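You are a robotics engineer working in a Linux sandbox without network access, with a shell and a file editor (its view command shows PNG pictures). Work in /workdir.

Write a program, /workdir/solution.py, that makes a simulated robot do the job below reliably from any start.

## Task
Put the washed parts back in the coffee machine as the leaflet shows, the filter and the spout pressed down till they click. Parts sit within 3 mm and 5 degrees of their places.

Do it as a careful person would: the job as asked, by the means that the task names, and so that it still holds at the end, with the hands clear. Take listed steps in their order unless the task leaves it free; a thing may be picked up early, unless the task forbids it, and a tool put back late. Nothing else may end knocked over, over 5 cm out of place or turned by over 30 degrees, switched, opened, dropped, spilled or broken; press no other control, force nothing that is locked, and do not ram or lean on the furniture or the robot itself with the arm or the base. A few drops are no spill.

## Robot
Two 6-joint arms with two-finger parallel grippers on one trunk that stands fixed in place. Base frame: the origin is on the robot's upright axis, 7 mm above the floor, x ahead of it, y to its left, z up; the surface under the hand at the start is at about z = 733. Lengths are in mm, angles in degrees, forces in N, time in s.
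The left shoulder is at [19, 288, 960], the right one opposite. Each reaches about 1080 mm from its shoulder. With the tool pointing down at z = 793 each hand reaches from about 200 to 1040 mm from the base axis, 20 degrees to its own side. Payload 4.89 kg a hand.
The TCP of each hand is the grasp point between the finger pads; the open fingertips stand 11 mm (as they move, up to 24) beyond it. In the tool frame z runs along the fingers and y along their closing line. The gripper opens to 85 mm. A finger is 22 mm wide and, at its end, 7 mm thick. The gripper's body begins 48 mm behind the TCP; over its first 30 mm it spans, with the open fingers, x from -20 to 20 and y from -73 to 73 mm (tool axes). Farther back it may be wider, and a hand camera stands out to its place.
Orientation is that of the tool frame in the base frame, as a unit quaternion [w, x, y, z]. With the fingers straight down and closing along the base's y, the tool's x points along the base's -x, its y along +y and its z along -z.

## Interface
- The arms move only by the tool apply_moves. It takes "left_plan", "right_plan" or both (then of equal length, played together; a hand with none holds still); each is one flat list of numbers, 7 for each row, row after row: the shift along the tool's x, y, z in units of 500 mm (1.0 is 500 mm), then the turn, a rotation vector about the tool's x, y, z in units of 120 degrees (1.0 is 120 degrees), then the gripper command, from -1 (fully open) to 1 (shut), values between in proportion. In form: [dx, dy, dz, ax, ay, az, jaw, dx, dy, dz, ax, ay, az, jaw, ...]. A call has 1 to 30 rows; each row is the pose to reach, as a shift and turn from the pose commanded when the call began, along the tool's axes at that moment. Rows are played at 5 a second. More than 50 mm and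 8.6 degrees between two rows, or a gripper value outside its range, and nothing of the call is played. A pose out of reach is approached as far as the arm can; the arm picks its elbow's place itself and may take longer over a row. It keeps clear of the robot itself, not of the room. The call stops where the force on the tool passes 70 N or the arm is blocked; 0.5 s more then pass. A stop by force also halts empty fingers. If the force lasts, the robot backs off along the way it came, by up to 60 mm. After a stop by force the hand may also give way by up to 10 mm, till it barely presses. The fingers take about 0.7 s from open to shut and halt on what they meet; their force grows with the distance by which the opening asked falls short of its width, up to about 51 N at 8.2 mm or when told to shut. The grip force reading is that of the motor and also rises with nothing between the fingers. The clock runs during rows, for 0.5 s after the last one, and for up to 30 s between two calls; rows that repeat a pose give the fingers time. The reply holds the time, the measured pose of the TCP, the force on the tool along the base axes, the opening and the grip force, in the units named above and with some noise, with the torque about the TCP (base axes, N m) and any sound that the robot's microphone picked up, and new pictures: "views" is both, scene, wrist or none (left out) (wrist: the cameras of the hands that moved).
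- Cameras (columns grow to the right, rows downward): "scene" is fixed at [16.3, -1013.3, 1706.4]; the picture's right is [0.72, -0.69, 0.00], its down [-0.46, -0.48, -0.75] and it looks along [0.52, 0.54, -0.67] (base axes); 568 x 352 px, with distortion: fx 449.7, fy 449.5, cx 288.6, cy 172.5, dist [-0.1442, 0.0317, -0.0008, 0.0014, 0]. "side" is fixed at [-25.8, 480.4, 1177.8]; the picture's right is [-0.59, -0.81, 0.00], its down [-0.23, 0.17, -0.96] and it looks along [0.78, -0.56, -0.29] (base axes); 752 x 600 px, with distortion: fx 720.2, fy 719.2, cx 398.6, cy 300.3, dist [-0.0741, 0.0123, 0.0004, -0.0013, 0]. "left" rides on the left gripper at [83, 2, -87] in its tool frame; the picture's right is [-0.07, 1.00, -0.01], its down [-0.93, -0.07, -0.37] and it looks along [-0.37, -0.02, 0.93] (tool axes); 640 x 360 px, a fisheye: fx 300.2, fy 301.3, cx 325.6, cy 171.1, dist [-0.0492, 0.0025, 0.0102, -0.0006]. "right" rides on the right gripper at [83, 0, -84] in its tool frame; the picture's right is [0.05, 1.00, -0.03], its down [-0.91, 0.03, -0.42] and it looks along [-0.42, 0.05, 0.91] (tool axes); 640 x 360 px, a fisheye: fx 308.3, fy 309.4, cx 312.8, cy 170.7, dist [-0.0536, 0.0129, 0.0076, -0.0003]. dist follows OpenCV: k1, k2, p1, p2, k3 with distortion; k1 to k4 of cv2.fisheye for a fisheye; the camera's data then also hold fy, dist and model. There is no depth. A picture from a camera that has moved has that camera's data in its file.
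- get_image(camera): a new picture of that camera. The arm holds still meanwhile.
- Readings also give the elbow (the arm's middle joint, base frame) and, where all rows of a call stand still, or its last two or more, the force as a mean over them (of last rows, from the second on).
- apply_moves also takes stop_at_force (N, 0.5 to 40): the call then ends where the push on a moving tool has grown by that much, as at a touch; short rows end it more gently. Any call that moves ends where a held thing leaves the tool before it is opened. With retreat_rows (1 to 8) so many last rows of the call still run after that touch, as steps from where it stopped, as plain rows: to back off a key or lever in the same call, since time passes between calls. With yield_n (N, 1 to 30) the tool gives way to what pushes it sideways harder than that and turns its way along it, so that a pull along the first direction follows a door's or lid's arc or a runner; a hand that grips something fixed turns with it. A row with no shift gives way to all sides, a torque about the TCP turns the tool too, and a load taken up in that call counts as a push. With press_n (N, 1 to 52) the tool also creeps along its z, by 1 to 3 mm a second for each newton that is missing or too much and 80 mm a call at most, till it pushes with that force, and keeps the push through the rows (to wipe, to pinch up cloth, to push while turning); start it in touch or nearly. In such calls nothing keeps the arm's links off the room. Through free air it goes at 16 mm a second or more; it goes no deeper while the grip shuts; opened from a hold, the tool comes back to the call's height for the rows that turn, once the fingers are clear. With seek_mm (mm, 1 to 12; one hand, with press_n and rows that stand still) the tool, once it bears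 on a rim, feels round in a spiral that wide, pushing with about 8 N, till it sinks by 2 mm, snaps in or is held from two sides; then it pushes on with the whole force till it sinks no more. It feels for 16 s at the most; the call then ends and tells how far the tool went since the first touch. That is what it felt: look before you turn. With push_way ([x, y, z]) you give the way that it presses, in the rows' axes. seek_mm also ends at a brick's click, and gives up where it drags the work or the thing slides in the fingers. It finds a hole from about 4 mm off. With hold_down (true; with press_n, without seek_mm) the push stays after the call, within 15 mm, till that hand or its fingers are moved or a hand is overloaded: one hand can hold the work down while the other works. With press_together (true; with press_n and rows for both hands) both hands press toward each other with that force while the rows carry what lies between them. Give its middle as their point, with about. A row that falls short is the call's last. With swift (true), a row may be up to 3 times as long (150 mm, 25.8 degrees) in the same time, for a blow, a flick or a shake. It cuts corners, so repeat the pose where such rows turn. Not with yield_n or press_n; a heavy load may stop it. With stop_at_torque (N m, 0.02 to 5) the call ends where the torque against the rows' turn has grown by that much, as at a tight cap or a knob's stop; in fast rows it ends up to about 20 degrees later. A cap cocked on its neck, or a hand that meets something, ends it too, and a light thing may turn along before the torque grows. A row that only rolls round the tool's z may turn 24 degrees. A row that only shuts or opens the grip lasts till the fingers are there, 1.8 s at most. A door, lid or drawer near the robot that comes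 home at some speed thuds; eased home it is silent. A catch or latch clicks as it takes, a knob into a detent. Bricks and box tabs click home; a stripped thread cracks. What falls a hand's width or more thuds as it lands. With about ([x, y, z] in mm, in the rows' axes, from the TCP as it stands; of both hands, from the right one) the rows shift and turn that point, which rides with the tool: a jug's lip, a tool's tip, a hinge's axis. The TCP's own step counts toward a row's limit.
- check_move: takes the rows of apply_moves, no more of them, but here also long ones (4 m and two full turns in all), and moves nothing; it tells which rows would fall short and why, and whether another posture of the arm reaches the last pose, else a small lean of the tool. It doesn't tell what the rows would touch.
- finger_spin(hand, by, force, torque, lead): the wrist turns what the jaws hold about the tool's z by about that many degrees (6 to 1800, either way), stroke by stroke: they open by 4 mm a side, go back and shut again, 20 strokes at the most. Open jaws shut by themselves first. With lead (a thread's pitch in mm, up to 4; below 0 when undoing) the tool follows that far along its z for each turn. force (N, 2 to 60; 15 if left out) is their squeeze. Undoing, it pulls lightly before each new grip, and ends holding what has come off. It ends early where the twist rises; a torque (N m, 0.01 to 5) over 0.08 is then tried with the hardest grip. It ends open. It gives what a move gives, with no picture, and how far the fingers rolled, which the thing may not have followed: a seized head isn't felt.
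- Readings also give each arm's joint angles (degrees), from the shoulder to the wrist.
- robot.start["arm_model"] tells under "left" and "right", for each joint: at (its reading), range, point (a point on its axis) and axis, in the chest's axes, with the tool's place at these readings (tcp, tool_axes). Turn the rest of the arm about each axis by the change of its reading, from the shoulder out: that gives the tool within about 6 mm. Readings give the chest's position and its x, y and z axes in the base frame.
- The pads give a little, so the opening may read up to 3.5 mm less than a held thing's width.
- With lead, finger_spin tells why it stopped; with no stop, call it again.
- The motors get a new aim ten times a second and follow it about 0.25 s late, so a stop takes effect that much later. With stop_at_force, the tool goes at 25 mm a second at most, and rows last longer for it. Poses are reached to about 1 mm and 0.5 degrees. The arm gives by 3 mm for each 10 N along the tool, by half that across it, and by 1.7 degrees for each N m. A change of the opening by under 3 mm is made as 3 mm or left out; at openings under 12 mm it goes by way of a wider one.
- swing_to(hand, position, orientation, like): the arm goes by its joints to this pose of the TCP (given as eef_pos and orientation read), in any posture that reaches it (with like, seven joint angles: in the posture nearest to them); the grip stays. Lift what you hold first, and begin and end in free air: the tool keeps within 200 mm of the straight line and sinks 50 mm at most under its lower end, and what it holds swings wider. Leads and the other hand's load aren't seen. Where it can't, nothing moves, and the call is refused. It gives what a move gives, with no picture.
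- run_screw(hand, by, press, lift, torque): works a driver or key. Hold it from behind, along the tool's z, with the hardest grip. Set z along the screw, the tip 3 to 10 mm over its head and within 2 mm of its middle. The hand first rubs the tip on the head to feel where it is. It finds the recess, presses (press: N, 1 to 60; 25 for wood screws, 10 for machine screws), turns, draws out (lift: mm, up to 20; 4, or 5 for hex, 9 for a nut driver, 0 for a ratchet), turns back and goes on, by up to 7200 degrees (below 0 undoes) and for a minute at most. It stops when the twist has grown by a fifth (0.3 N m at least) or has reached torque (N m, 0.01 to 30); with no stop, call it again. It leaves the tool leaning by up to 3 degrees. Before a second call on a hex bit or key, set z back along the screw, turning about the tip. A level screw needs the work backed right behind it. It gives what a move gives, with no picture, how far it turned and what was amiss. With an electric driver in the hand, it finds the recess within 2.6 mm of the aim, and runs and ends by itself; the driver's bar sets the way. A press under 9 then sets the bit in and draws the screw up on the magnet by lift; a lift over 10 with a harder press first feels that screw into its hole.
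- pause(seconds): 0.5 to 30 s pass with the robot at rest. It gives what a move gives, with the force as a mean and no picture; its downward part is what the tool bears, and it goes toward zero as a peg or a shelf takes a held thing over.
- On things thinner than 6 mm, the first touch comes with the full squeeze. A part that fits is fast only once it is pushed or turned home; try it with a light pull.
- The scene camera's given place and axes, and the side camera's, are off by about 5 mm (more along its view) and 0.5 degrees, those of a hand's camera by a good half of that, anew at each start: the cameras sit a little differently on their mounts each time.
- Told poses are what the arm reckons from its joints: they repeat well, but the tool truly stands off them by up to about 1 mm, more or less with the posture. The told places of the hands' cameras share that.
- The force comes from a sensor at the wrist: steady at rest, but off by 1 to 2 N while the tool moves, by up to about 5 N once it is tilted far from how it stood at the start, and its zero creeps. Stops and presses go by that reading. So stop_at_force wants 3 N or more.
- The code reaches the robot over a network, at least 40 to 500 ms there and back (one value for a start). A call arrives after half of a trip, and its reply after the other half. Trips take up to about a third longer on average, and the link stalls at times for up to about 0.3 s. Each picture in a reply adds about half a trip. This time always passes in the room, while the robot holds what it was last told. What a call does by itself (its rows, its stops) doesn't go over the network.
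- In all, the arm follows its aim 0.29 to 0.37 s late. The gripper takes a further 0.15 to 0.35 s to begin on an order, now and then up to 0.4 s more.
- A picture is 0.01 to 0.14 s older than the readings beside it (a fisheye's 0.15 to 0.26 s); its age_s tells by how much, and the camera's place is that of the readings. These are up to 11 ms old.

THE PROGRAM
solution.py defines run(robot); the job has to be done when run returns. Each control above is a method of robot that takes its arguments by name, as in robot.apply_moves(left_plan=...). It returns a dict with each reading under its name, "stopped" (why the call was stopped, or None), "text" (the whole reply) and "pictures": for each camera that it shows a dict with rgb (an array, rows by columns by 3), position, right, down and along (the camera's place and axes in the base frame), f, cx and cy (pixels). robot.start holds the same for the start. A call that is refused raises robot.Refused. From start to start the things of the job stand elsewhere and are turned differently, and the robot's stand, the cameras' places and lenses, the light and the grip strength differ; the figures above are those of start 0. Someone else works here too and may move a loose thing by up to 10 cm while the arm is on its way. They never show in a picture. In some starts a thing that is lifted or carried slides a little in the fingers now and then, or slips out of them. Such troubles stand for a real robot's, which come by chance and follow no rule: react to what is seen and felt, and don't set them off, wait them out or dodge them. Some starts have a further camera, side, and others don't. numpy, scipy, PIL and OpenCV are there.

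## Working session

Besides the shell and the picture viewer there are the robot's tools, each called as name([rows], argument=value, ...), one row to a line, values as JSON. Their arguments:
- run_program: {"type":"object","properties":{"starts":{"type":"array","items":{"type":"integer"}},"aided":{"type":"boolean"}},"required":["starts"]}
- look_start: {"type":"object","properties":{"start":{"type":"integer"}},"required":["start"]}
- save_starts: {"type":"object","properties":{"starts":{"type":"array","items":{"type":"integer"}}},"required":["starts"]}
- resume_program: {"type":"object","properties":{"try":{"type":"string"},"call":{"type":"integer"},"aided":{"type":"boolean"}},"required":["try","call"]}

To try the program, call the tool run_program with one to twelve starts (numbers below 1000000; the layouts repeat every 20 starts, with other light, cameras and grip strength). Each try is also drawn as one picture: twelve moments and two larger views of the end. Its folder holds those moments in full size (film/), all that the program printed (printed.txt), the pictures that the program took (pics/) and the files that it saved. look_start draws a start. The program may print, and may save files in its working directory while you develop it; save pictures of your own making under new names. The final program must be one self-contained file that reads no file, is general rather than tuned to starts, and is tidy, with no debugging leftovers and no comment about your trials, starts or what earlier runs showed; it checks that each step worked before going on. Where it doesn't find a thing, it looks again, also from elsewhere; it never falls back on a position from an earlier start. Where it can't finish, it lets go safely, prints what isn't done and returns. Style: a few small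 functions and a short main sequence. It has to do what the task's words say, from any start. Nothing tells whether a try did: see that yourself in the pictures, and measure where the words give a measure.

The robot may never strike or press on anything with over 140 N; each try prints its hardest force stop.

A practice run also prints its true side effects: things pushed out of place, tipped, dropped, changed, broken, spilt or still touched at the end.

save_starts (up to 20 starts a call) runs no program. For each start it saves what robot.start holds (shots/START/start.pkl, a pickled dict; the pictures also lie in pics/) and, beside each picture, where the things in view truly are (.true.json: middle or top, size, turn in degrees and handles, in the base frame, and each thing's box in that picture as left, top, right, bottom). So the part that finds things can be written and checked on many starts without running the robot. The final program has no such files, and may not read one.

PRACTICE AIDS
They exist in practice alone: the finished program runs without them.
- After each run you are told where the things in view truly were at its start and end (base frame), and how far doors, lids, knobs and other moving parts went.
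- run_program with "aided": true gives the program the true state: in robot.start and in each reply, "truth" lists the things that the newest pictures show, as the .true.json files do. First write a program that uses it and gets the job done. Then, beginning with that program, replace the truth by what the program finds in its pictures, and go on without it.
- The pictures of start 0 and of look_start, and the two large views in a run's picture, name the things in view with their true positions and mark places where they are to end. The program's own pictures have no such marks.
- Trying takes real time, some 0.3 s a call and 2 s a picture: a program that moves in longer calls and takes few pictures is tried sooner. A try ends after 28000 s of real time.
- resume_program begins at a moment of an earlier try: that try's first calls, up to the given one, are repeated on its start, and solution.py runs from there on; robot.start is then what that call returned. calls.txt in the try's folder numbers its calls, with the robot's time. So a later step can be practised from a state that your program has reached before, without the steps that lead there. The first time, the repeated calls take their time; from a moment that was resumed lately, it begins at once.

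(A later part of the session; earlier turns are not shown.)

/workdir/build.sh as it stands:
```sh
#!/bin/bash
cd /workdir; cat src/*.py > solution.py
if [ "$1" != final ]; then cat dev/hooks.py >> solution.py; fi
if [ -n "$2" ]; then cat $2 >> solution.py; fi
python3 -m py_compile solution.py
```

resume_program(try="030_start2005", call=391)

```text
start 2005: the program ran to its end; ended at 1438 s after 26 calls; force stops 0; side effects: none; picture: runs/031_start2005/film.png
truly, at the start (base frame, mm): capsule bin middle [960.0, 328.0, 771.0], turned 20.0 degrees; drip tray middle [725.0, -258.0, 748.0], turned 147.0 degrees; cup grid middle [848.0, 365.0, 745.0], turned -134.0 degrees; water tank middle [888.0, -491.0, 800.0], turned 27.0 degrees; tank lid middle [738.0, -401.0, 745.0], turned 32.0 degrees; milk frother jug middle [702.0, 107.0, 777.0], turned 8.0 degrees; frother whisk middle [870.0, 210.0, 770.0], turned -159.0 degrees; frother lid middle [893.0, -343.0, 752.0], turned -115.0 degrees; capsule holder middle [730.0, 350.0, 763.0], turned -166.0 degrees; water filter middle [970.0, -254.0, 754.0], turned -76.0 degrees; coffee spout middle [712.0, 213.0, 758.0], turned 55.0 degrees; orange tin lid middle [798.0, 487.0, 744.0], turned -84.0 degrees; blue tin lid middle [724.0, 579.0, 744.0], turned -90.0 degrees
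truly, at the end (base frame, mm): capsule bin middle [855.0, -48.0, 793.0], turned -145.0 degrees; drip tray middle [801.0, 29.0, 754.0], turned 35.0 degrees; cup grid middle [802.0, 29.0, 767.0], turned -146.0 degrees; water tank middle [801.0, -134.0, 810.0], turned 35.0 degrees; tank lid middle [801.0, -134.0, 874.0], turned -145.0 degrees; milk frother jug middle [977.0, -13.0, 799.0], turned -145.0 degrees; frother whisk middle [964.0, -23.0, 796.0], turned 169.0 degrees; frother lid middle [964.0, -23.0, 848.0], turned -107.0 degrees; capsule holder middle [730.0, 350.0, 763.0], turned -166.0 degrees; water filter middle [801.0, -134.0, 805.0], turned -157.0 degrees; coffee spout middle [712.0, 213.0, 758.0], turned 55.0 degrees; spring plug middle [425.0, -724.0, 763.0], turned 178.0 degrees; blind roller middle [172.0, -697.0, 765.0], turned 178.0 degrees; plug rest middle [426.0, -724.0, 745.0], turned -2.0 degrees; roller rest middle [172.0, -697.0, 743.0], turned 178.0 degrees
```

```bash
cd /workdir && cat runs/031_start2005/log.txt; cut -c1-230 runs/031_start2005/replies.txt | sed -n 9,20p
```

```text
 sits [1.7 0.8] 0.72 
 PUSH #10 error 6.1
 jug yaw -2.1
calls 26 sim 1438.2 real 58 in calls 55
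9 1375.3 (1.8) view_from/travel/follow {} [941.4, 64.8, 922.0] F [0.7, 0.8, -2.0] w 84.8 elbow 19.5
10 1376.9 (1.3) _v/view/picture {'views': 'wrist'} [941.3, 64.8, 922.1] F [0.6, 0.8, -1.9] w 84.8 elbow 19.5
11 1383.3 (3.5) travel/travel/follow {} [601.8, -661.6, 1177.8] F [1.3, 0.3, -1.0] w 84.8 elbow 80.9
12 1386.7 (1.8) travel/travel/follow {} [330.4, -600.8, 1129.4] F [0.8, 0.2, -0.7] w 84.8 elbow 116.9
13 1393.8 (4.3) poise/travel/follow {} [985.2, 242.5, 955.0] F [-0.8, 0.3, -1.6] w 0.0 elbow 37.6
14 1396.7 (1.8) poise/travel/follow {} [985.5, 42.2, 856.4] F [-0.5, 0.3, -2.0] w 0.0 elbow 23.1
15 1399.0 (1.4) push_handle/push_handle/slide {'stop_at_force': 4} [985.3, 41.1, 835.9] F [-0.1, 0.2, -1.4] w 0.0 elbow 24.1
16 1402.0 (4.1) push_handle/push_handle/slide {'stop_at_force': 4} [996.3, 32.7, 836.0] F [-0.3, 0.2, -1.9] w 0.0 elbow 13.3
17 1404.0 (1.2) push_handle/push_handle/slide {'stop_at_force': 8} [984.8, 41.4, 836.2] F [-0.6, 0.2, -1.8] w 0.0 elbow 24.4
18 1407.2 (1.9) push_handle/push_handle/slide {'stop_at_force': 20} [984.9, 41.6, 876.1] F [-0.6, -0.2, -2.4] w 0.0 elbow 21.6
19 1412.5 (3.2) view_from/travel/follow {} [1001.3, 56.4, 871.8] F [0.8, 1.2, -1.8] w 0.0 elbow 25.6
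20 1414.9 (1.9) _v/view/picture {'views': 'wrist'} [1001.0, 56.5, 871.7] F [0.9, 1.0, -1.8] w 85.1 elbow 26.4
```

```bash
cd /workdir && ./build.sh && echo built
```

```text
built
```

run_program(starts=[2010,2013,2016,2017,2018,2019,2034])

```text
start 2010: the program ran to its end; ended at 1515 s after 468 calls; force stops 0; side effects: none; picture: runs/032_start2010/film.png
truly, at the start (base frame, mm): capsule bin middle [953.0, 271.0, 764.0], turned -109.0 degrees; drip tray middle [843.0, 330.0, 741.0], turned 85.0 degrees; cup grid middle [930.0, -323.0, 738.0], turned 94.0 degrees; water tank middle [741.0, -514.0, 793.0], turned 18.0 degrees; tank lid middle [802.0, -345.0, 738.0], turned 174.0 degrees; milk frother jug middle [871.0, 161.0, 770.0], turned 131.0 degrees; frother whisk middle [704.0, 315.0, 763.0], turned 47.0 degrees; frother lid middle [759.0, -201.0, 745.0], turned 120.0 degrees; capsule holder middle [642.0, 219.0, 756.0], turned 17.0 degrees; water filter middle [640.0, -227.0, 747.0], turned 59.0 degrees; coffee spout middle [679.0, 79.0, 751.0], turned 52.0 degrees; orange tin lid middle [691.0, 454.0, 737.0], turned -93.0 degrees; blue tin lid middle [677.0, 535.0, 737.0], turned -90.0 degrees; yellow tin lid middle [709.0, 605.0, 737.0], turned -33.0 degrees; short divider middle [863.0, 499.0, 754.0], turned -63.0 degrees
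truly, at the end (base frame, mm): capsule bin middle [879.0, -63.0, 786.0], turned -78.0 degrees; drip tray middle [787.0, -82.0, 747.0], turned 102.0 degrees; cup grid middle [786.0, -83.0, 760.0], turned 102.0 degrees; water tank middle [937.0, -146.0, 803.0], turned 102.0 degrees; tank lid middle [937.0, -146.0, 867.0], turned 102.0 degrees; milk frother jug middle [892.0, 63.0, 792.0], turned -78.0 degrees; frother whisk middle [896.0, 47.0, 789.0], turned 109.0 degrees; frother lid middle [896.0, 47.0, 841.0], turned 137.0 degrees; capsule holder middle [934.0, -50.0, 888.0], turned -77.0 degrees; water filter middle [937.0, -146.0, 798.0], turned -137.0 degrees; coffee spout middle [840.0, -71.0, 871.0], turned -78.0 degrees; blind roller middle [219.0, -778.0, 758.0], turned -178.0 degrees; spring plug middle [473.0, -787.0, 756.0], turned -178.0 degrees; roller rest middle [219.0, -778.0, 736.0], turned -178.0 degrees

start 2013: the program ran to its end; ended at 1807 s after 538 calls; force stops 0; side effects: none; picture: runs/032_start2013/film.png
truly, at the start (base frame, mm): capsule bin middle [714.0, 211.0, 771.0], turned 85.0 degrees; drip tray middle [879.0, -536.0, 748.0], turned -60.0 degrees; cup grid middle [874.0, -364.0, 745.0], turned 55.0 degrees; water tank middle [932.0, -265.0, 800.0], turned -68.0 degrees; tank lid middle [744.0, -298.0, 745.0], turned -49.0 degrees; milk frother jug middle [956.0, 367.0, 777.0], turned -129.0 degrees; frother whisk middle [738.0, 355.0, 770.0], turned -47.0 degrees; frother lid middle [823.0, 336.0, 752.0], turned 88.0 degrees; capsule holder middle [839.0, 241.0, 763.0], turned -41.0 degrees; water filter middle [761.0, -423.0, 754.0], turned -173.0 degrees; coffee spout middle [710.0, 80.0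, 758.0], turned -81.0 degrees; coffee machine middle [862.0, -40.0, 818.0], turned -78.0 degrees
truly, at the end (base frame, mm): capsule bin middle [881.0, -43.0, 793.0], turned -79.0 degrees; drip tray middle [788.0, -62.0, 754.0], turned -78.0 degrees; cup grid middle [788.0, -62.0, 767.0], turned -78.0 degrees; water tank middle [938.0, -127.0, 810.0], turned -78.0 degrees; tank lid middle [938.0, -127.0, 874.0], turned -78.0 degrees; milk frother jug middle [895.0, 82.0, 799.0], turned -78.0 degrees; frother whisk middle [899.0, 66.0, 796.0], turned 27.0 degrees; frother lid middle [899.0, 66.0, 848.0], turned 103.0 degrees; capsule holder middle [935.0, -32.0, 895.0], turned -79.0 degrees; water filter middle [938.0, -127.0, 805.0], turned -92.0 degrees; coffee spout middle [841.0, -51.0, 878.0], turned -78.0 degrees; spring plug middle [431.0, -734.0, 763.0], turned 178.0 degrees; blind roller middle [178.0, -705.0, 765.0], turned 178.0 degrees; plug rest middle [431.0, -734.0, 745.0], turned -2.0 degrees; roller rest middle [178.0, -705.0, 743.0], turned 178.0 degrees

start 2016: the program ran to its end; ended at 1312 s after 431 calls; force stops 0; side effects: none; picture: runs/032_start2016/film.png
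truly, at the start (base frame, mm): capsule bin middle [745.0, 191.0, 781.0], turned -101.0 degrees; drip tray middle [730.0, -271.0, 758.0], turned 76.0 degrees; cup grid middle [890.0, 237.0, 754.0], turned 58.0 degrees; water tank middle [1018.0, 270.0, 809.0], turned -45.0 degrees; tank lid middle [825.0, -552.0, 754.0], turned 99.0 degrees; milk frother jug middle [857.0, -355.0, 787.0], turned -93.0 degrees; frother whisk middle [873.0, 152.0, 780.0], turned -69.0 degrees; frother lid middle [969.0, -408.0, 762.0], turned 148.0 degrees; capsule holder middle [760.0, 299.0, 773.0], turned -110.0 degrees; water filter middle [670.0, -402.0, 764.0], turned -115.0 degrees; coffee spout middle [701.0, 35.0, 768.0], turned -176.0 degrees
truly, at the end (base frame, mm): capsule bin middle [898.0, -100.0, 803.0], turned -102.0 degrees; drip tray middle [805.0, -81.0, 764.0], turned 78.0 degrees; cup grid middle [806.0, -81.0, 776.0], turned 78.0 degrees; water tank middle [917.0, -201.0, 819.0], turned -102.0 degrees; tank lid middle [917.0, -201.0, 883.0], turned 78.0 degrees; milk frother jug middle [962.0, 8.0, 809.0], turned -103.0 degrees; frother whisk middle [959.0, -8.0, 806.0], turned -74.0 degrees; frother lid middle [959.0, -8.0, 858.0], turned 174.0 degrees; capsule holder middle [952.0, -112.0, 905.0], turned -102.0 degrees; water filter middle [917.0, -201.0, 815.0], turned -113.0 degrees; coffee spout middle [858.0, -92.0, 888.0], turned -102.0 degrees; spring plug middle [403.0, -763.0, 772.0], turned 174.0 degrees; blind roller middle [153.0, -718.0, 774.0], turned 174.0 degrees; plug rest middle [403.0, -763.0, 755.0], turned -6.0 degrees; roller rest middle [153.0, -718.0, 752.0], turned 174.0 degrees

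start 2017: the program ran to its end; ended at 1260 s after 430 calls; force stops 0; side effects: none; picture: runs/032_start2017/film.png
truly, at the start (base frame, mm): capsule bin middle [652.0, -28.0, 782.0], turned -67.0 degrees; drip tray middle [788.0, -342.0, 759.0], turned -157.0 degrees; cup grid middle [653.0, -300.0, 755.0], turned -35.0 degrees; water tank middle [940.0, -312.0, 810.0], turned 85.0 degrees; tank lid middle [899.0, -443.0, 755.0], turned 81.0 degrees; milk frother jug middle [1051.0, 128.0, 788.0], turned 169.0 degrees; frother whisk middle [769.0, 294.0, 781.0], turned -127.0 degrees; frother lid middle [868.0, 398.0, 763.0], turned 175.0 degrees; capsule holder middle [722.0, 328.0, 774.0], turned -112.0 degrees; water filter middle [813.0, -255.0, 765.0], turned -175.0 degrees; coffee spout middle [769.0, 173.0, 769.0], turned -36.0 degrees
truly, at the end (base frame, mm): capsule bin middle [870.0, -58.0, 804.0], turned -68.0 degrees; drip tray middle [782.0, -92.0, 765.0], turned -69.0 degrees; cup grid middle [782.0, -93.0, 777.0], turned -69.0 degrees; water tank middle [941.0, -131.0, 820.0], turned 111.0 degrees; tank lid middle [941.0, -131.0, 884.0], turned 112.0 degrees; milk frother jug middle [863.0, 68.0, 810.0], turned -69.0 degrees; frother whisk middle [869.0, 52.0, 807.0], turned -117.0 degrees; frother lid middle [869.0, 52.0, 859.0], turned 157.0 degrees; capsule holder middle [923.0, -37.0, 906.0], turned -68.0 degrees; water filter middle [941.0, -131.0, 816.0], turned -82.0 degrees; coffee spout middle [833.0, -73.0, 889.0], turned -68.0 degrees; spring plug middle [394.0, -742.0, 773.0], turned 176.0 degrees; plug rest middle [395.0, -742.0, 756.0], turned -4.0 degrees; blind roller middle [143.0, -704.0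, 776.0], turned 176.0 degrees; roller rest middle [143.0, -704.0, 753.0], turned 176.0 degrees

start 2018: the program ran to its end; ended at 1174 s after 400 calls; force stops 0; side effects: none; picture: runs/032_start2018/film.png
truly, at the start (base frame, mm): capsule bin middle [688.0, -20.0, 782.0], turned -68.0 degrees; drip tray middle [715.0, -351.0, 759.0], turned -5.0 degrees; cup grid middle [655.0, -143.0, 756.0], turned 14.0 degrees; water tank middle [888.0, -374.0, 811.0], turned -119.0 degrees; tank lid middle [668.0, -480.0, 756.0], turned 102.0 degrees; milk frother jug middle [708.0, 282.0, 788.0], turned -87.0 degrees; frother whisk middle [866.0, 214.0, 781.0], turned 73.0 degrees; frother lid middle [905.0, 70.0, 763.0], turned -111.0 degrees; capsule holder middle [993.0, 109.0, 774.0], turned 169.0 degrees; water filter middle [915.0, -516.0, 765.0], turned -100.0 degrees; coffee spout middle [699.0, 140.0, 769.0], turned 62.0 degrees; coffee machine middle [855.0, -129.0, 829.0], turned -113.0 degrees
truly, at the end (base frame, mm): capsule bin middle [868.0, -144.0, 804.0], turned -113.0 degrees; drip tray middle [782.0, -106.0, 765.0], turned 67.0 degrees; cup grid middle [781.0, -106.0, 778.0], turned 67.0 degrees; water tank middle [867.0, -245.0, 821.0], turned -113.0 degrees; tank lid middle [867.0, -245.0, 885.0], turned 66.0 degrees; milk frother jug middle [951.0, -50.0, 810.0], turned -113.0 degrees; frother whisk middle [945.0, -65.0, 807.0], turned 59.0 degrees; frother lid middle [944.0, -65.0, 860.0], turned -111.0 degrees; capsule holder middle [920.0, -165.0, 906.0], turned -114.0 degrees; water filter middle [867.0, -245.0, 817.0], turned -112.0 degrees; coffee spout middle [832.0, -127.0, 890.0], turned -113.0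 degrees; spring plug middle [347.0, -780.0, 774.0], turned 173.0 degrees; plug rest middle [347.0, -780.0, 756.0], turned -7.0 degrees; blind roller middle [97.0, -729.0, 776.0], turned 173.0 degrees

start 2019: the program ran to its end; ended at 1523 s after 489 calls; force stops 0; side effects: none; picture: runs/032_start2019/film.png
truly, at the start (base frame, mm): capsule bin middle [702.0, 76.0, 766.0], turned -78.0 degrees; drip tray middle [717.0, -245.0, 743.0], turned -86.0 degrees; cup grid middle [866.0, 251.0, 739.0], turned -146.0 degrees; water tank middle [1024.0, 222.0, 794.0], turned -126.0 degrees; tank lid middle [906.0, -376.0, 739.0], turned 103.0 degrees; milk frother jug middle [849.0, -498.0, 772.0], turned 33.0 degrees; frother whisk middle [636.0, -69.0, 765.0], turned -44.0 degrees; frother lid middle [665.0, -163.0, 747.0], turned -74.0 degrees; capsule holder middle [794.0, 359.0, 758.0], turned -54.0 degrees; water filter middle [691.0, 198.0, 749.0], turned -116.0 degrees; coffee spout middle [732.0, -433.0, 753.0], turned 27.0 degrees
truly, at the end (base frame, mm): capsule bin middle [863.0, -64.0, 788.0], turned -106.0 degrees; drip tray middle [774.0, -37.0, 749.0], turned -106.0 degrees; cup grid middle [774.0, -37.0, 761.0], turned -107.0 degrees; water tank middle [875.0, -165.0, 804.0], turned -106.0 degrees; tank lid middle [875.0, -165.0, 868.0], turned 74.0 degrees; milk frother jug middle [936.0, 39.0, 794.0], turned -107.0 degrees; frother whisk middle [931.0, 23.0, 791.0], turned 39.0 degrees; frother lid middle [931.0, 24.0, 843.0], turned -58.0 degrees; capsule holder middle [918.0, -80.0, 890.0], turned -106.0 degrees; water filter middle [875.0, -165.0, 800.0], turned -105.0 degrees; coffee spout middle [825.0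, -52.0, 873.0], turned -106.0 degrees; spring plug middle [402.0, -731.0, 757.0], turned -172.0 degrees; plug rest middle [403.0, -731.0, 740.0], turned 8.0 degrees; blind roller middle [189.0, -758.0, 759.0], turned -179.0 degrees; roller rest middle [189.0, -758.0, 737.0], turned -179.0 degrees

start 2034: the program ran to its end; ended at 1405 s after 442 calls; force stops 0; side effects: none; picture: runs/032_start2034/film.png
truly, at the start (base frame, mm): capsule bin middle [903.0, 332.0, 777.0], turned -129.0 degrees; drip tray middle [783.0, 235.0, 754.0], turned 96.0 degrees; cup grid middle [788.0, -535.0, 751.0], turned 166.0 degrees; water tank middle [958.0, -339.0, 806.0], turned 155.0 degrees; tank lid middle [711.0, -305.0, 751.0], turned -41.0 degrees; milk frother jug middle [1066.0, 118.0, 783.0], turned 42.0 degrees; frother whisk middle [696.0, -29.0, 776.0], turned -156.0 degrees; frother lid middle [684.0, -166.0, 758.0], turned 180.0 degrees; capsule holder middle [727.0, 38.0, 769.0], turned -3.0 degrees; water filter middle [814.0, -345.0, 760.0], turned -154.0 degrees; coffee spout middle [812.0, 137.0, 764.0], turned 166.0 degrees
truly, at the end (base frame, mm): capsule bin middle [891.0, -100.0, 799.0], turned -138.0 degrees; drip tray middle [828.0, -29.0, 760.0], turned 42.0 degrees; cup grid middle [828.0, -30.0, 773.0], turned 42.0 degrees; water tank middle [848.0, -192.0, 816.0], turned -138.0 degrees; tank lid middle [847.0, -192.0, 880.0], turned 42.0 degrees; milk frother jug middle [1006.0, -49.0, 805.0], turned -142.0 degrees; frother whisk middle [993.0, -60.0, 802.0], turned 111.0 degrees; frother lid middle [993.0, -59.0, 854.0], turned 104.0 degrees; capsule holder middle [928.0, -141.0, 901.0], turned -138.0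 degrees; water filter middle [848.0, -192.0, 811.0], turned -132.0 degrees; coffee spout middle [863.0, -70.0, 884.0], turned -138.0 degrees; spring plug middle [402.0, -769.0, 769.0], turned 176.0 degrees; blind roller middle [151.0, -729.0, 771.0], turned 176.0 degrees; plug rest middle [402.0, -769.0, 751.0], turned -4.0 degrees; roller rest middle [151.0, -729.0, 749.0], turned 176.0 degrees
```

```bash
cd /workdir && python3 dev/ev.py '032*'; grep -c 'heard: snap' runs/032*/log.txt; cat runs/032_start2034/printed.txt | head
```

```text
== 032_start2010 seeks 0 
#37 bin L w10 10>10 seat #51 slid -4.3 M [.2 .8] FAIL [0 -17.2 .8] #57 slid -4.3 M [-.1 .7] FAIL [.1 -32.6 1.4] #63 slid -4.2 M [-.1 .2] FAIL [0 -77.1 -.4] !#67 the bin does not go in @move/seat C -8.6 C 16.1 at 953,272,765 up[0 0 1];
#292 jug L w70 10>10 seat jug yaw .1
#321 whisk L w12 10>10 seat jug yaw .0
#347 frother_lid L w22 10>10 seat jug yaw -.1
#412 spout R w36 0>0 seat jug yaw -.0 calls 468 sim 1515.0
== 032_start2013 seeks 0 
#37 bin L w10 10>10 seat #50 slid -.1 M [0 .3] FAIL [-.1 -78.7 1.5] #55 slid -.0 M [.3 .1] FAIL [.7 -74.3 5.7] #60 slid -2.5 M [0 .1] FAIL [-.2 -76.6 -2.9] !#64 the bin does not go in @move/seat C -21.6 C 14.0 at 719,158,772 up[0 0 1];
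#132 bin L w10 10>10 seat #144 slid -2.8 M [-.1 .5] FAIL [.4 -76.3 -.4] #149 slid -2.6 M [.1 -.1] FAIL [-.9 -33.6 4] #155 slid -2.6 M [-.2 0] FAIL [.3 -76.4 -1.9] !#159 the bin does not go in @move/seat C 17.3 at 722,158,772 up[0 0 1];
#366 jug L w70 10>10 seat jug yaw -.6
#394 whisk L w12 10>10 seat jug yaw -.8
#420 frother_lid L w22 10>10 seat jug yaw -.5
#479 spout R w36 0>0 seat jug yaw -.0 calls 538 sim 1806.4
== 032_start2016 seeks 0 
#184 tank_lid R w58 10>10 seat !#188 the fingers met something @move/pick C 12.2 at 866,-502,753 up[0 0 1];
#257 jug R w5 20>20 seat jug yaw .5
#281 whisk L w12 30>30 seat jug yaw -1.7
#309 frother_lid R w22 20>20 seat jug yaw -.4
#371 spout R w36 0>0 seat jug yaw -2.1 calls 431 sim 1311.9
== 032_start2017 seeks 0 
#206 jug L w70 10>10 seat jug yaw -.9
#232 whisk L w12 10>10 seat jug yaw -.4
#258 frother_lid L w22 10>10 seat !#269 it slipped out of the fingers @follow/play C 16.4 at 893,219,764 up[0 0 1];
#317 frother_lid L w22 10>10 seat jug yaw -1.0
#371 spout R w36 10>10 seat jug yaw -1.2 calls 430 sim 1259.7
== 032_start2018 seeks 0 
#186 jug R w5 10>10 seat jug yaw .1
#211 whisk L w12 30>30 seat jug yaw -1.4
#238 frother_lid R w22 20>20 seat jug yaw .2
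#316 spout R w36 0>0 seat ASKEW [3.2 .7] .70  ASKEW [3 .5] .73 
#366 frother_lid R w22 20>20 seat jug yaw .2 calls 400 sim 1174.2
== 032_start2019 seeks 1 
#211 jug L w70 20>20 seat jug yaw -.8
#238 whisk L w12 20>20 seat !#243 it is not where it was @pick/confirm C -1.1 C 5.3 C -28.4 C -5.6 C -.7 at 636,-70,763 up[0 0 1];
#342 whisk L w12 20>20 seat jug yaw -.8
#370 frother_lid L w22 20>20 seat jug yaw -.6
#428 spout R w36 0>0 seat jug yaw -1.0 calls 489 sim 1522.6
== 032_start2034 seeks 0 
#212 jug R w5 20>20 seat PUSH #241 error -4.3 !#241 the fingertips cannot get there @push_handle/poise PUSH #246 error -2.9+++
#255 whisk R *w12 25>25 seat PUSH #280 error -3.4 !#280 the fingertips cannot get there @push_handle/poise PUSH #285 error -3.1+++
#294 frother_lid R w22 30>30 seat PUSH #320 error -3.4 !#320 the fingertips cannot get there @push_handle/poise PUSH #325 error -3.1+++
#365 spout L w36 10>10 seat PUSH #419 error -3.1 !#419 the fingertips cannot get there @push_handle/poise PUSH #424 error -3.1+++
runs/032_start2010/log.txt:2
runs/032_start2013/log.txt:2
runs/032_start2016/log.txt:2
runs/032_start2017/log.txt:2
runs/032_start2018/log.txt:2
runs/032_start2019/log.txt:2
runs/032_start2034/log.txt:2
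```

```bash
cd /workdir && cat dev/rp.sh; dev/rp.sh 032_start2013 41 62 170; sed -n 1,24p runs/032_start2013/log.txt; grep -A3 ' bin ' runs/032_start2010/log.txt | tail -4
```

```text
#!/bin/bash
awk -v a=$2 -v b=$3 '$1>=a && $1<=b' /workdir/runs/$1/replies.txt | sed -E "s/ \([0-9.]+\)//; s/stop_at_force/saf/; s/\{'views': 'wrist'\}//; s/\((left|right) hand\)//; s/the force on the tool changed.*/guard/; s/'push_way': \[[^]]*\]//; s/[{}',]//g; s/; the commanded.*//" | cut -c1-${4:-200}
41 148.1 _v/view/picture  [772.8 207.6 855.0] F [0.1 -0.2 0.2] w 26.1 elbow 64.4
42 150.6 move/pick/slide saf: 8 [767.5 207.2 835.6] F [0.0 0.0 -0.1] w 26.1 elbow 66.7
43 153.3 move/pick/slide saf: 6 [760.5 207.5 801.3] F [0.2 -0.1 -0.1] w 26.1 elbow 69.8
44 154.8 _v/view/picture  [760.6 207.6 801.4] F [0.5 0.2 0.2] w 26.1 elbow 69.8
45 156.5 move/pick/slide saf: 8 [760.6 207.6 801.4] F [0.4 0.0 -0.2] w 26.1 elbow 69.8
46 158.8 move/pick/grip  [760.6 207.6 801.4] F [0.2 0.4 0.1] w 9.9 elbow 69.8
47 161.2 seat/bring/slide saf: 20 [760.9 207.4 821.0] F [0.3 0.3 -0.8] w 9.9 elbow 69.0
48 169.5 bring/travel/follow  [776.3 107.7 828.6] F [0.3 0.3 -1.6] w 9.9 elbow 71.9
49 174.9 bring/travel/follow  [731.4 -73.3 835.1] F [0.4 0.9 -1.4] w 9.9 elbow 61.4
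50 176.4 _v/view/picture  [731.3 -73.3 835.2] F [0.4 1.1 -1.3] w 9.9 elbow 61.4
51 179.0 move/seat/slide saf: 5 [747.6 -69.1 823.1] F [-0.2 0.9 -1.4] w 9.9 elbow 60.4
52 181.5 ease_in/ease_in/slide saf: 4.5 yield_n: 2 [759.6 -67.1 823.9] F [-0.4 0.1 -1.6] w 9.9 elbow 57.9 stopped in row 9 : guard
53 183.8 seat/withdraw/slide saf: 20 [738.9 -71.1 824.5] F [0.2 0.5 -1.7] w 9.9 elbow 61.9
54 185.7 move/seat/slide saf: 8 [734.0 -72.3 833.4] F [0.6 0.9 -1.6] w 9.9 elbow 62.4
55 187.2 _v/view/picture  [734.0 -72.3 833.4] F [0.7 0.8 -1.9] w 9.9 elbow 62.4
56 189.4 move/seat/slide saf: 5 [745.9 -70.8 828.1] F [-0.2 0.3 -1.2] w 9.9 elbow 58.7
57 192.4 ease_in/ease_in/slide saf: 4.5 yield_n: 2 [762.9 -68.0 829.0] F [-1.0 0.6 0.1] w 9.9 elbow 55.2 stopped in row 12 : guard
58 194.9 seat/withdraw/slide saf: 20 [737.6 -73.2 829.3] F [0.4 0.8 -1.3] w 9.9 elbow 60.1
59 196.6 move/seat/slide saf: 8 [733.0 -73.3 834.7] F [0.4 1.0 -1.7] w 9.9 elbow 60.9
60 198.1 _v/view/picture  [733.0 -73.3 834.7] F [0.7 1.1 -1.8] w 9.9 elbow 60.9
61 200.5 move/seat/slide saf: 5 [746.4 -70.0 824.6] F [0.0 1.2 -1.2] w 9.9 elbow 59.2
62 203.4 ease_in/ease_in/slide saf: 4.5 yield_n: 2 [761.8 -67.0 824.0] F [0.2 0.5 -1.3] w 9.9 elbow 55.5 stopped in row 11 : guard
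survey  counter 737.5 missing set()
#37 t110 bin left w10 tilt 10>10 seat
 #50 slid -0.1 M [0.  0.3]  FAIL  [ -0.1 -78.7   1.5]
 #55 slid -0.0 M [0.3 0.1]  FAIL  [  0.7 -74.3   5.7]
 #60 slid -2.5 M [0.  0.1]  FAIL  [ -0.2 -76.6  -2.9]
 !#64 the bin does not go in @install/move/seat
  rec #119 [-613.  502.   27.] C -21.6
  rec #132 [-284.  -82.   29.] C 14.0
 search #74 bin [718.7 157.7 771.7] up [ 0. -0.  1.] 
#132 t467 bin left w10 tilt 10>10 seat
 #144 slid -2.8 M [-0.1  0.5]  FAIL  [  0.4 -76.3  -0.4]
 #149 slid -2.6 M [ 0.1 -0.1]  FAIL  [ -0.9 -33.6   4. ]
 #155 slid -2.6 M [-0.2  0. ]  FAIL  [  0.3 -76.4  -1.9]
 !#159 the bin does not go in @install/move/seat
  rec #212 [-217.  -91.   63.] C 17.3
 search #169 bin [721.5 158.2 771.6] up [-0. -0.  1.] 
#212 t751 bin left w10 tilt 10>10 seat
 #224 slid -0.7 M [-0.3  0.4]  in  [ 0.9 -1.8  1.1]
 sits [2.1 2.7] 0.61 
#235 t852 tray right w58 tilt 0>0 seat
 #248 slid -4.8 M [ 0.4 -0.7]  in  [ 0.3 -1.1  0.9]
 sits [1.3 0.9] 0.52 
#260 t935 grid right w58 tilt 0>0 seat
 #272 slid 0.0 M [0.1 1.4]  in  [ 0.1 -0.4  1.1]
#136 t468 bin left w10 tilt 10>10 seat
 #148 slid -1.3 M [0.1 0.9]  in  [ 0.7 -0.2 -0. ]
 sits [1.9 2.4] 0.50 
#159 t566 tray left w58 tilt 10>10 seat
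```

```bash
cd /workdir && cat dev/sv.py; tail -14 runs/032_start2018/log.txt
```

```text
"""sv.py RUN scale call call ... : saved views with the believed outlines (green; load in red)"""
from off import *
ims=[]; z=float(sys.argv[2])
for k in map(int,sys.argv[3:]):
    d,v=load_view(sys.argv[1],abs(k)); im=cv2.resize(gam(v.picture['rgb'],.6),None,fx=z,fy=z,interpolation=cv2.INTER_CUBIC)
    it=[(SHAPES[n],T,(0,255,0)) for n,T in d['poses'].items()]+[(SHAPES[a['load']],d['tools'][h][1]@a['held'],(255,0,0)) for h,a in d['arms'].items() if a['load']]
    for S,T,col in it*(k>0):
        for p in (v.outline(S,T,[x[:2] for x in it if x[0] is not S])[1]+.5)*z-.5: cv2.circle(im,tuple(int(round(x*16)) for x in p),int(4*z),col,-1,cv2.LINE_AA,4)
    ims.append(lab(im,f"{k} {d['who'][-24:]}"))
sheet(ims,max(1,min(len(ims),int(3/z))),'a.png')
#316 t935 spout right w36 tilt 0>0 seat
 #330 slid 0.0 M [-0.2  0.4]  in  [-0.5  1.2  1.9]
 sits [1.8 2.4] 0.71 
 [#345 heard: snap]
 sits [0.4 0.2] 0.75 
 sits [0.5 0.9] 0.76 
 ASKEW [3.2 0.7] 0.70 
 ASKEW [3.  0.5] 0.73 
#366 t1087 frother_lid right w22 tilt 20>20 seat
 #378 slid 0.0 M [ 0.2 -0. ]  in  [0.8 0.5 0.6]
 sits [1.  0.9] 0.77 
 jug yaw 0.2
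 sits [0.9 0.9] 0.72 
calls 400 sim 1174.2 real 954 in calls 810
```

```bash
cd /workdir && for d in runs/02[59]_* runs/03[02]_*; do awk -v d=${d##*start} '/^#/{on=($3=="bin"); if(on) printf "\n%s %s %s %s", d,$4,$5,$7} on&&/slid/{s=$0; sub(/.*slid/,"",s); sub(/M \[[^]]*\]/,"",s); sub(/ERR.*tilt [0-9.\/]*/,"",s); gsub(/ +/," ",s); printf " |%s", s}' $d/log.txt; done; echo; cd dev; OMP_NUM_THREADS=1 python3 sv.py 032_start2013 1.5 50 55 144 224
```

```text
121 left w3 30>30
121 right w3 40>40
121 right w10 10>10 | 0.0 in [-0.8 -0.7 1.2]
122 left w10 10>10 | -1.7 in [0.8 0.1 1.6]
127 right w10 10>10 | 0.0 in [-0.7 0.5 1.1]
130 left w10 10>10 | 0.0 in [ 0.3 -0.2 2. ]
133 left w10 10>10 | 0.0 in [0. 1.6 1.6]
237 right w10 10>10
237 right w10 10>10 | -0.0 in [-0.6 -0.4 0.6]
238 right w10 10>10
238 right w10 28>10 | -1.5 in [-0.5 0.1 -0.1]
2000 left w10 10>10 | -1.7 in [0.2 0.4 1.1]
2002 left w10 10>10 | 0.0 in [-0.6 -0.1 1.2]
2003 right w10 10>10 | 0.0 in [0.3 0.4 1.1]
2004 right w10 10>10 | 0.0 in [ 0. -0.1 0.6]
2006 right w55 10>10
2006 right w10 10>10 | -0.0 in [ 0.1 -0.4 0.5]
2007 right w10 10>10 | -2.0 in [-0.8 0.1 0.8]
2012 right w10 10>10 | 0.0 in [ 0.7 -0.8 0.4]
2001 left w3 30>30
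2001 right w3 40>40
2001 right w10 10>10 | 0.0 in [ 0.1 -0.3 0.7]
2005 left w55 0>0
2005 left w10 10>10
2005 left w55 10>10
2005 left w10 10>10 | -1.2 in [-0.3 -0.3 1.1]
2008 right w10 10>10 | 0.0 in [ 0.1 -0.4 1.3]
2009 left w3 20>20
2009 left w10 10>10 | -5.6 FAIL [ -0.3 -30.7 0.6] | -5.4 FAIL [ 0.6 -81.2 3.9] | -5.6 FAIL [ 0.1 -75.8 -0.8]
2009 left w10 10>10 | -1.9 in [-0. 0.5 0.6]
2011 right w10 10>10 | 0.0 in [ 0.5 -0.6 0.5]
2014 left w10 10>10 | 0.0 in [-0.4 0.6 1.1]
2015 left w55 0>0
2015 right w10 10>10 | -0.0 in [-0.3 0.1 1.1]
2010 left w10 10>10 | -4.3 FAIL [ -0. -17.2 0.8] | -4.3 FAIL [ 0.1 -32.6 1.4] | -4.2 FAIL [ -0. -77.1 -0.4]
2010 left w10 10>10 | -1.3 in [ 0.7 -0.2 -0. ]
2013 left w10 10>10 | -0.1 FAIL [ -0.1 -78.7 1.5] | -0.0 FAIL [ 0.7 -74.3 5.7] | -2.5 FAIL [ -0.2 -76.6 -2.9]
2013 left w10 10>10 | -2.8 FAIL [ 0.4 -76.3 -0.4] | -2.6 FAIL [ -0.9 -33.6 4. ] | -2.6 FAIL [ 0.3 -76.4 -1.9]
2013 left w10 10>10 | -0.7 in [ 0.9 -1.8 1.1]
2016 right w10 10>10 | -0.0 in [-1.1 -0.8 0.2]
2017 right w10 10>10 | 0.0 in [0.3 0.3 1.7]
2018 right w10 10>10 | -0.0 in [ 0.8 -0.3 1.6]
2019 right w10 10>10 | -1.4 in [ 0.4 -0.4 1.3]
2034 left w10 10>10 | -0.0 in [0.1 0.2 1.1]
```

View /workdir/pics/a.png

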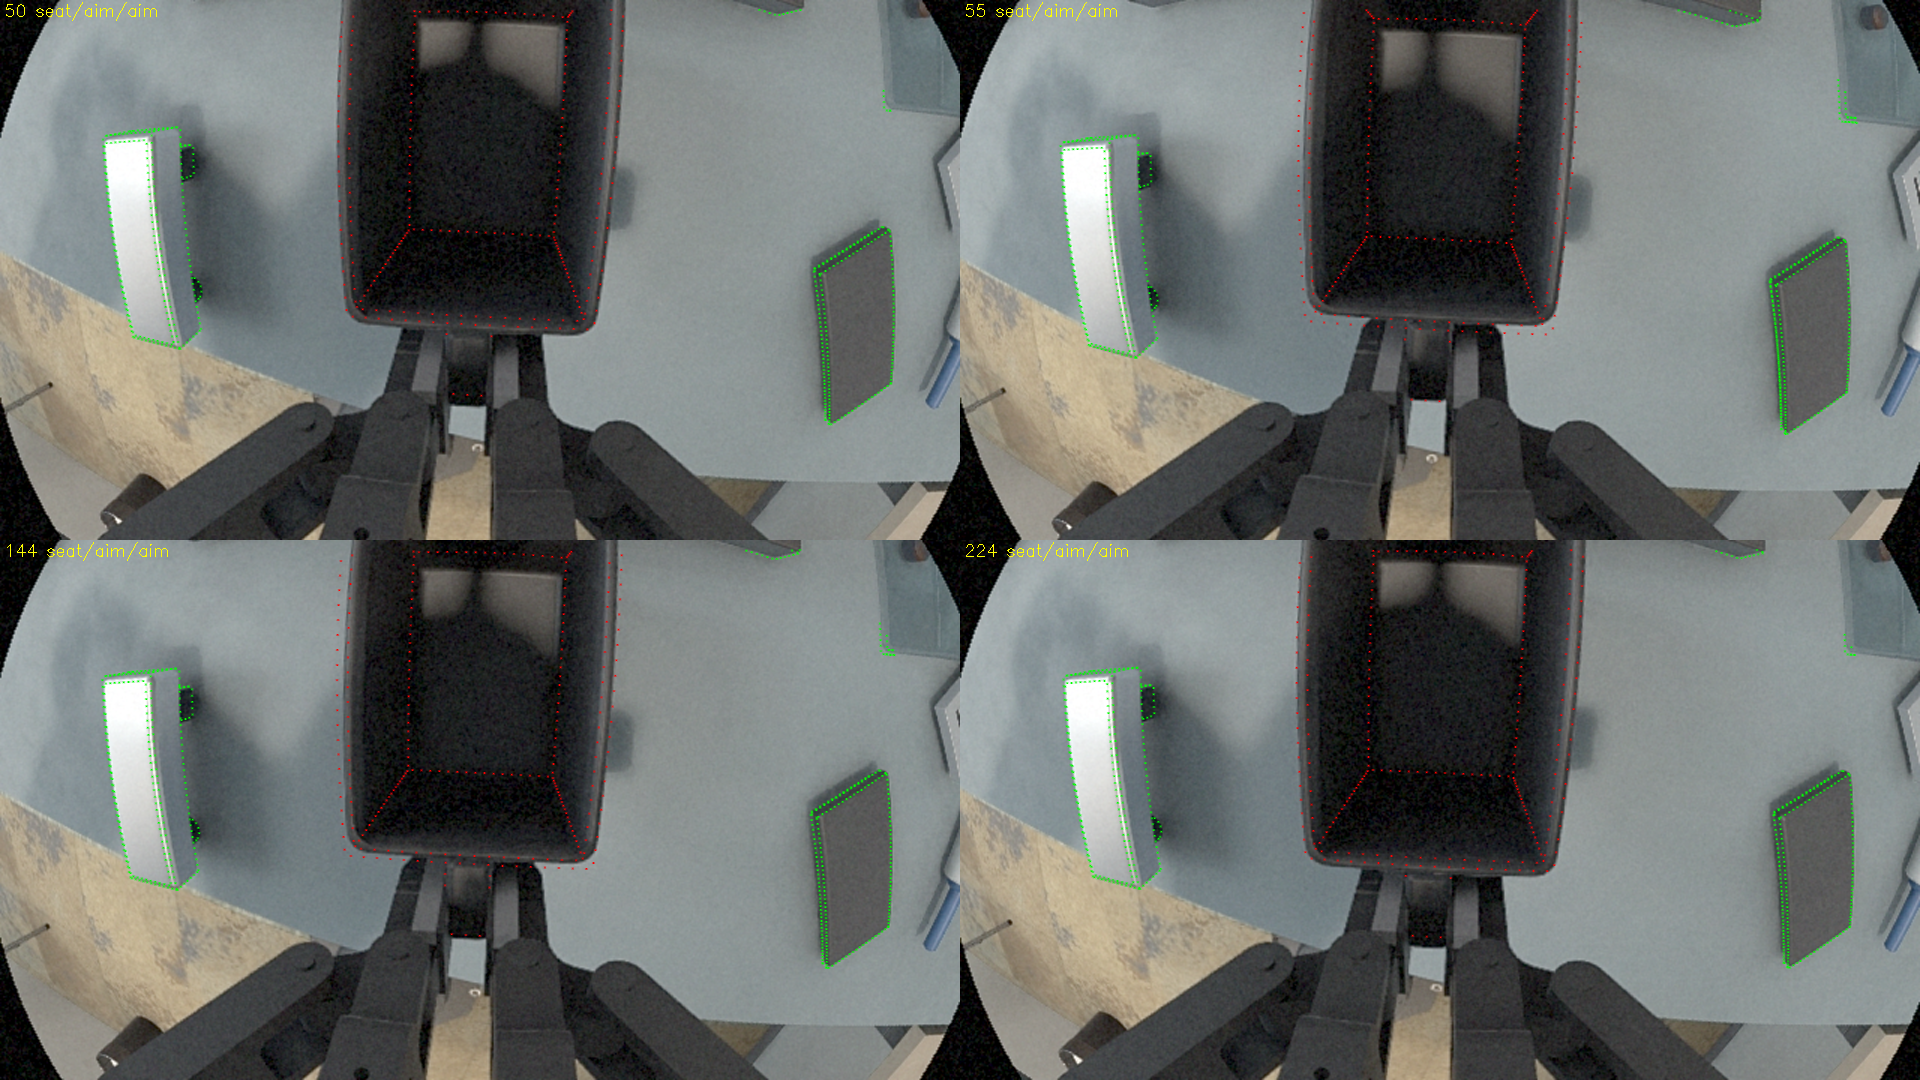

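```bash
cd /workdir && grep -A4 '#238' runs/032_start2018/log.txt; grep -A12 '^#238' runs/032_start2019/log.txt; cd dev; OMP_NUM_THREADS=1 python3 sv.py 032_start2019 1.4 243 -243 $(ls ../runs/032_start2019/v03[4-5]*.pkl | sed 's/.*v0//; s/.pkl//' | awk '$1>342' | head -2)
```

```text
#238 t703 frother_lid right w22 tilt 20>20 seat
 #252 slid -0.0 M [0.4 0.4]  in  [ 0.2 -0.4  3.3]
 sits [2.1 1.4] 0.74 
 jug yaw 0.2
#266 t780 holder left w38 tilt 20>20 [818. 178. 748.]
#238 t725 whisk left w12 tilt 20>20 seat
 !#243 it is not where it was @move/pick/confirm
  rec #289 [ 62. -69.   4.] C -1.1
  rec #303 [  70. -188.   28.] C 5.3
  rec #316 [751. -34.  94.] C -28.4
  rec #329 [ 634. -177.   54.] C -5.6
  rec #342 [ -4. 250. 189.] C -0.7
 search #248 whisk [636.4 -69.8 763. ] up [ 0. -0.  1.] 
#342 t1057 whisk left w12 tilt 20>20 seat
 #356 slid 0.0 M [0.3 0.2]  in  [-0.8  0.2 -2. ]
 sits [0.6 0.6] 0.32 
 jug yaw -0.8
#370 t1152 frother_lid left w22 tilt 20>20 seat
```

View /workdir/pics/a.png

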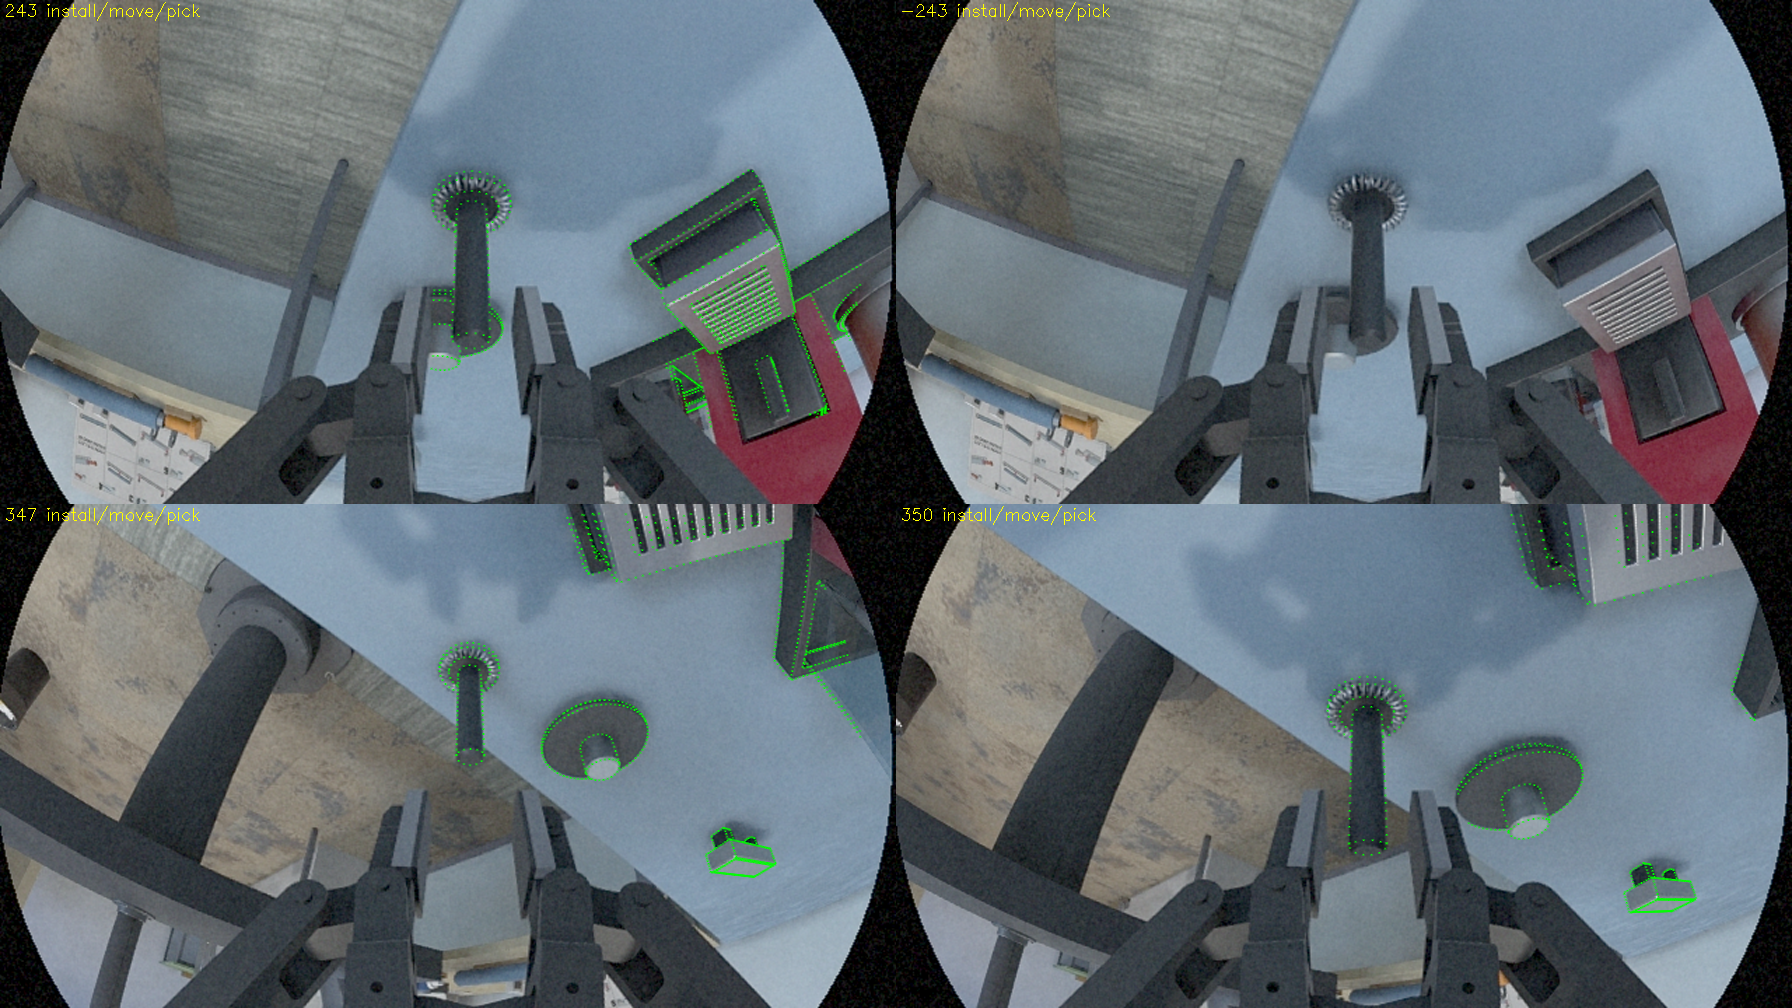

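```bash
cd /workdir && dev/rp.sh 032_start2018 252 258 220; dev/rp.sh 032_start2018 378 383 220; for d in runs/029_* runs/03[02]_*; do awk -v d=${d##*start} '/^#/{on=($3=="frother_lid" && $NF=="seat"); k=0; if(on) printf "\n%s %s %s %s", d,$4,$5,$7} on&&/slid|sits|ASKEW/&&k++<2{s=$0; sub(/M \[[^]]*\]/,"",s); gsub(/ +/," ",s); printf " |%s", s}' $d/log.txt; done
```

```text
252 741.9 _v/view/picture  [942.2 -67.0 909.2] F [-0.6 1.2 0.5] w 22.0 elbow 31.4
253 743.6 move/seat/slide saf: 5 [941.8 -67.8 898.7] F [-0.9 0.8 -0.2] w 22.0 elbow 32.2
254 746.3 ease_in/ease_in/slide saf: 7 [941.7 -68.0 886.1] F [-1.4 1.0 1.1] w 22.0 elbow 34.0 stopped in row 11 : guard
255 748.2 ease_in/ease_in/press press_n: 10  [941.5 -68.3 885.9] F [-3.1 0.1 9.3] w 22.0 elbow 34.6
256 750.5 seat/release/grip  [941.5 -68.3 885.9] F [-1.3 1.2 0.8] w 29.2 elbow 34.8
257 754.1 seat/release/slide saf: 20 [929.9 -82.9 932.0] F [-1.1 1.7 0.3] w 29.2 elbow 37.1
258 755.3 _v/view/picture  [929.9 -82.8 931.9] F [-1.1 1.9 0.5] w 29.2 elbow 37.1
378 1114.6 _v/view/picture  [942.8 -67.1 908.9] F [-0.3 1.2 -2.1] w 22.0 elbow 31.2
379 1116.3 move/seat/slide saf: 5 [942.2 -67.9 899.4] F [-1.0 0.9 -1.6] w 22.0 elbow 32.2
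380 1119.2 ease_in/ease_in/slide saf: 7 [942.4 -67.9 885.5] F [-0.2 1.6 1.1] w 22.0 elbow 33.5 stopped in row 11 : guard
381 1121.1 ease_in/ease_in/press press_n: 10  [942.1 -68.5 883.1] F [-0.8 -0.3 6.4] w 22.0 elbow 34.1
382 1123.8 seat/release/grip  [942.1 -68.6 883.2] F [-0.6 1.3 0.5] w 29.2 elbow 34.1
383 1127.3 seat/release/slide saf: 20 [930.1 -82.2 930.3] F [-0.9 1.3 -0.6] w 29.2 elbow 37.2

2000 right w22 10>10 | #254 slid 0.0 in [-0.5 0.7 -0.3] | sits [0.5 0.3] 0.71 
2002 left w22 10>10 | #303 slid -2.1 in [-0.7 0.4 -1.3] | sits [0.8 0.5] 0.74 
2003 right w22 0>0 | #358 slid -2.0 in [ 0. -0.2 -2. ] | sits [1. 0.2] 0.78 
2004 left w22 0>0 | #246 slid -0.2 in [ 0.4 -0. -0.1] | sits [0.7 0.1] 0.69 
2006 right w22 0>0 | #260 slid 0.0 in [-0.5 0.9 0. ] | sits [0.9 0. ] 0.69 
2007 left w22 10>10 | #253 slid 0.0 in [-0. -0.1 1.8] | sits [0.7 0.2] 0.69 
2012 left w22 20>20 | #294 slid 0.0 in [-0.1 -0.1 0. ] | sits [0.4 0.3] 0.69 
2001 right w22 20>20 | #290 slid -2.9 in [-0.1 0.6 0. ] | sits [2.3 1.5] 0.71 
2005 right w22 20>20 | #381 slid 0.0 in SEEK [-0.5 3.1 -0.4] | sits [1.8 0.9] 0.69 
2008 right w22 0>0 | #303 slid -0.6 in [ 0.6 1.1 -0.7] | sits [1.2 0.3] 0.72 
2009 left w22 10>10 | #422 slid -0.0 in [-0. 0. -0.3] | sits [0.3 0.3] 0.73 
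2011 left w22 0>0 | #249 slid 0.0 in [ 0.3 -0.5 0.4] | sits [0.5 0.3] 0.67 
2014 right w22 30>30 | #333 slid 0.0 in [-0.1 0. -0.1] | sits [0.4 0.4] 0.74 
2015 right w22 0>0 | #270 slid 0.0 in [0.4 0.3 0.3] | sits [0.4 0.3] 0.77 
2010 left w22 10>10 | #358 slid 0.0 in [-0.4 -0.8 0.1] | sits [1.1 0.1] 0.72 
2013 left w22 10>10 | #431 slid 0.0 in [-0. 0.1 -0.3] | sits [0.5 0.2] 0.67 
2016 right w22 20>20 | #323 slid 0.0 in [-0.4 -0.1 -0.2] | sits [1.5 1.1] 0.62 
2017 left w22 10>10
2017 left w22 10>10 | #328 slid -0.0 in [-0.1 -0.3 -0.1] | sits [0.3 0.1] 0.69 
2018 right w22 20>20 | #252 slid -0.0 in [ 0.2 -0.4 3.3] | sits [2.1 1.4] 0.74 
2018 right w22 20>20 | #378 slid 0.0 in [0.8 0.5 0.6] | sits [1. 0.9] 0.77 
2019 left w22 20>20 | #381 slid 0.0 in [ 0. -0.2 -0.1] | sits [0.3 0.2] 0.67 
2034 right w22 30>30 | #306 slid -0.0 in [ 0.7 0.5 -0.1] | sits [0.9 0.4] 0.67 
```

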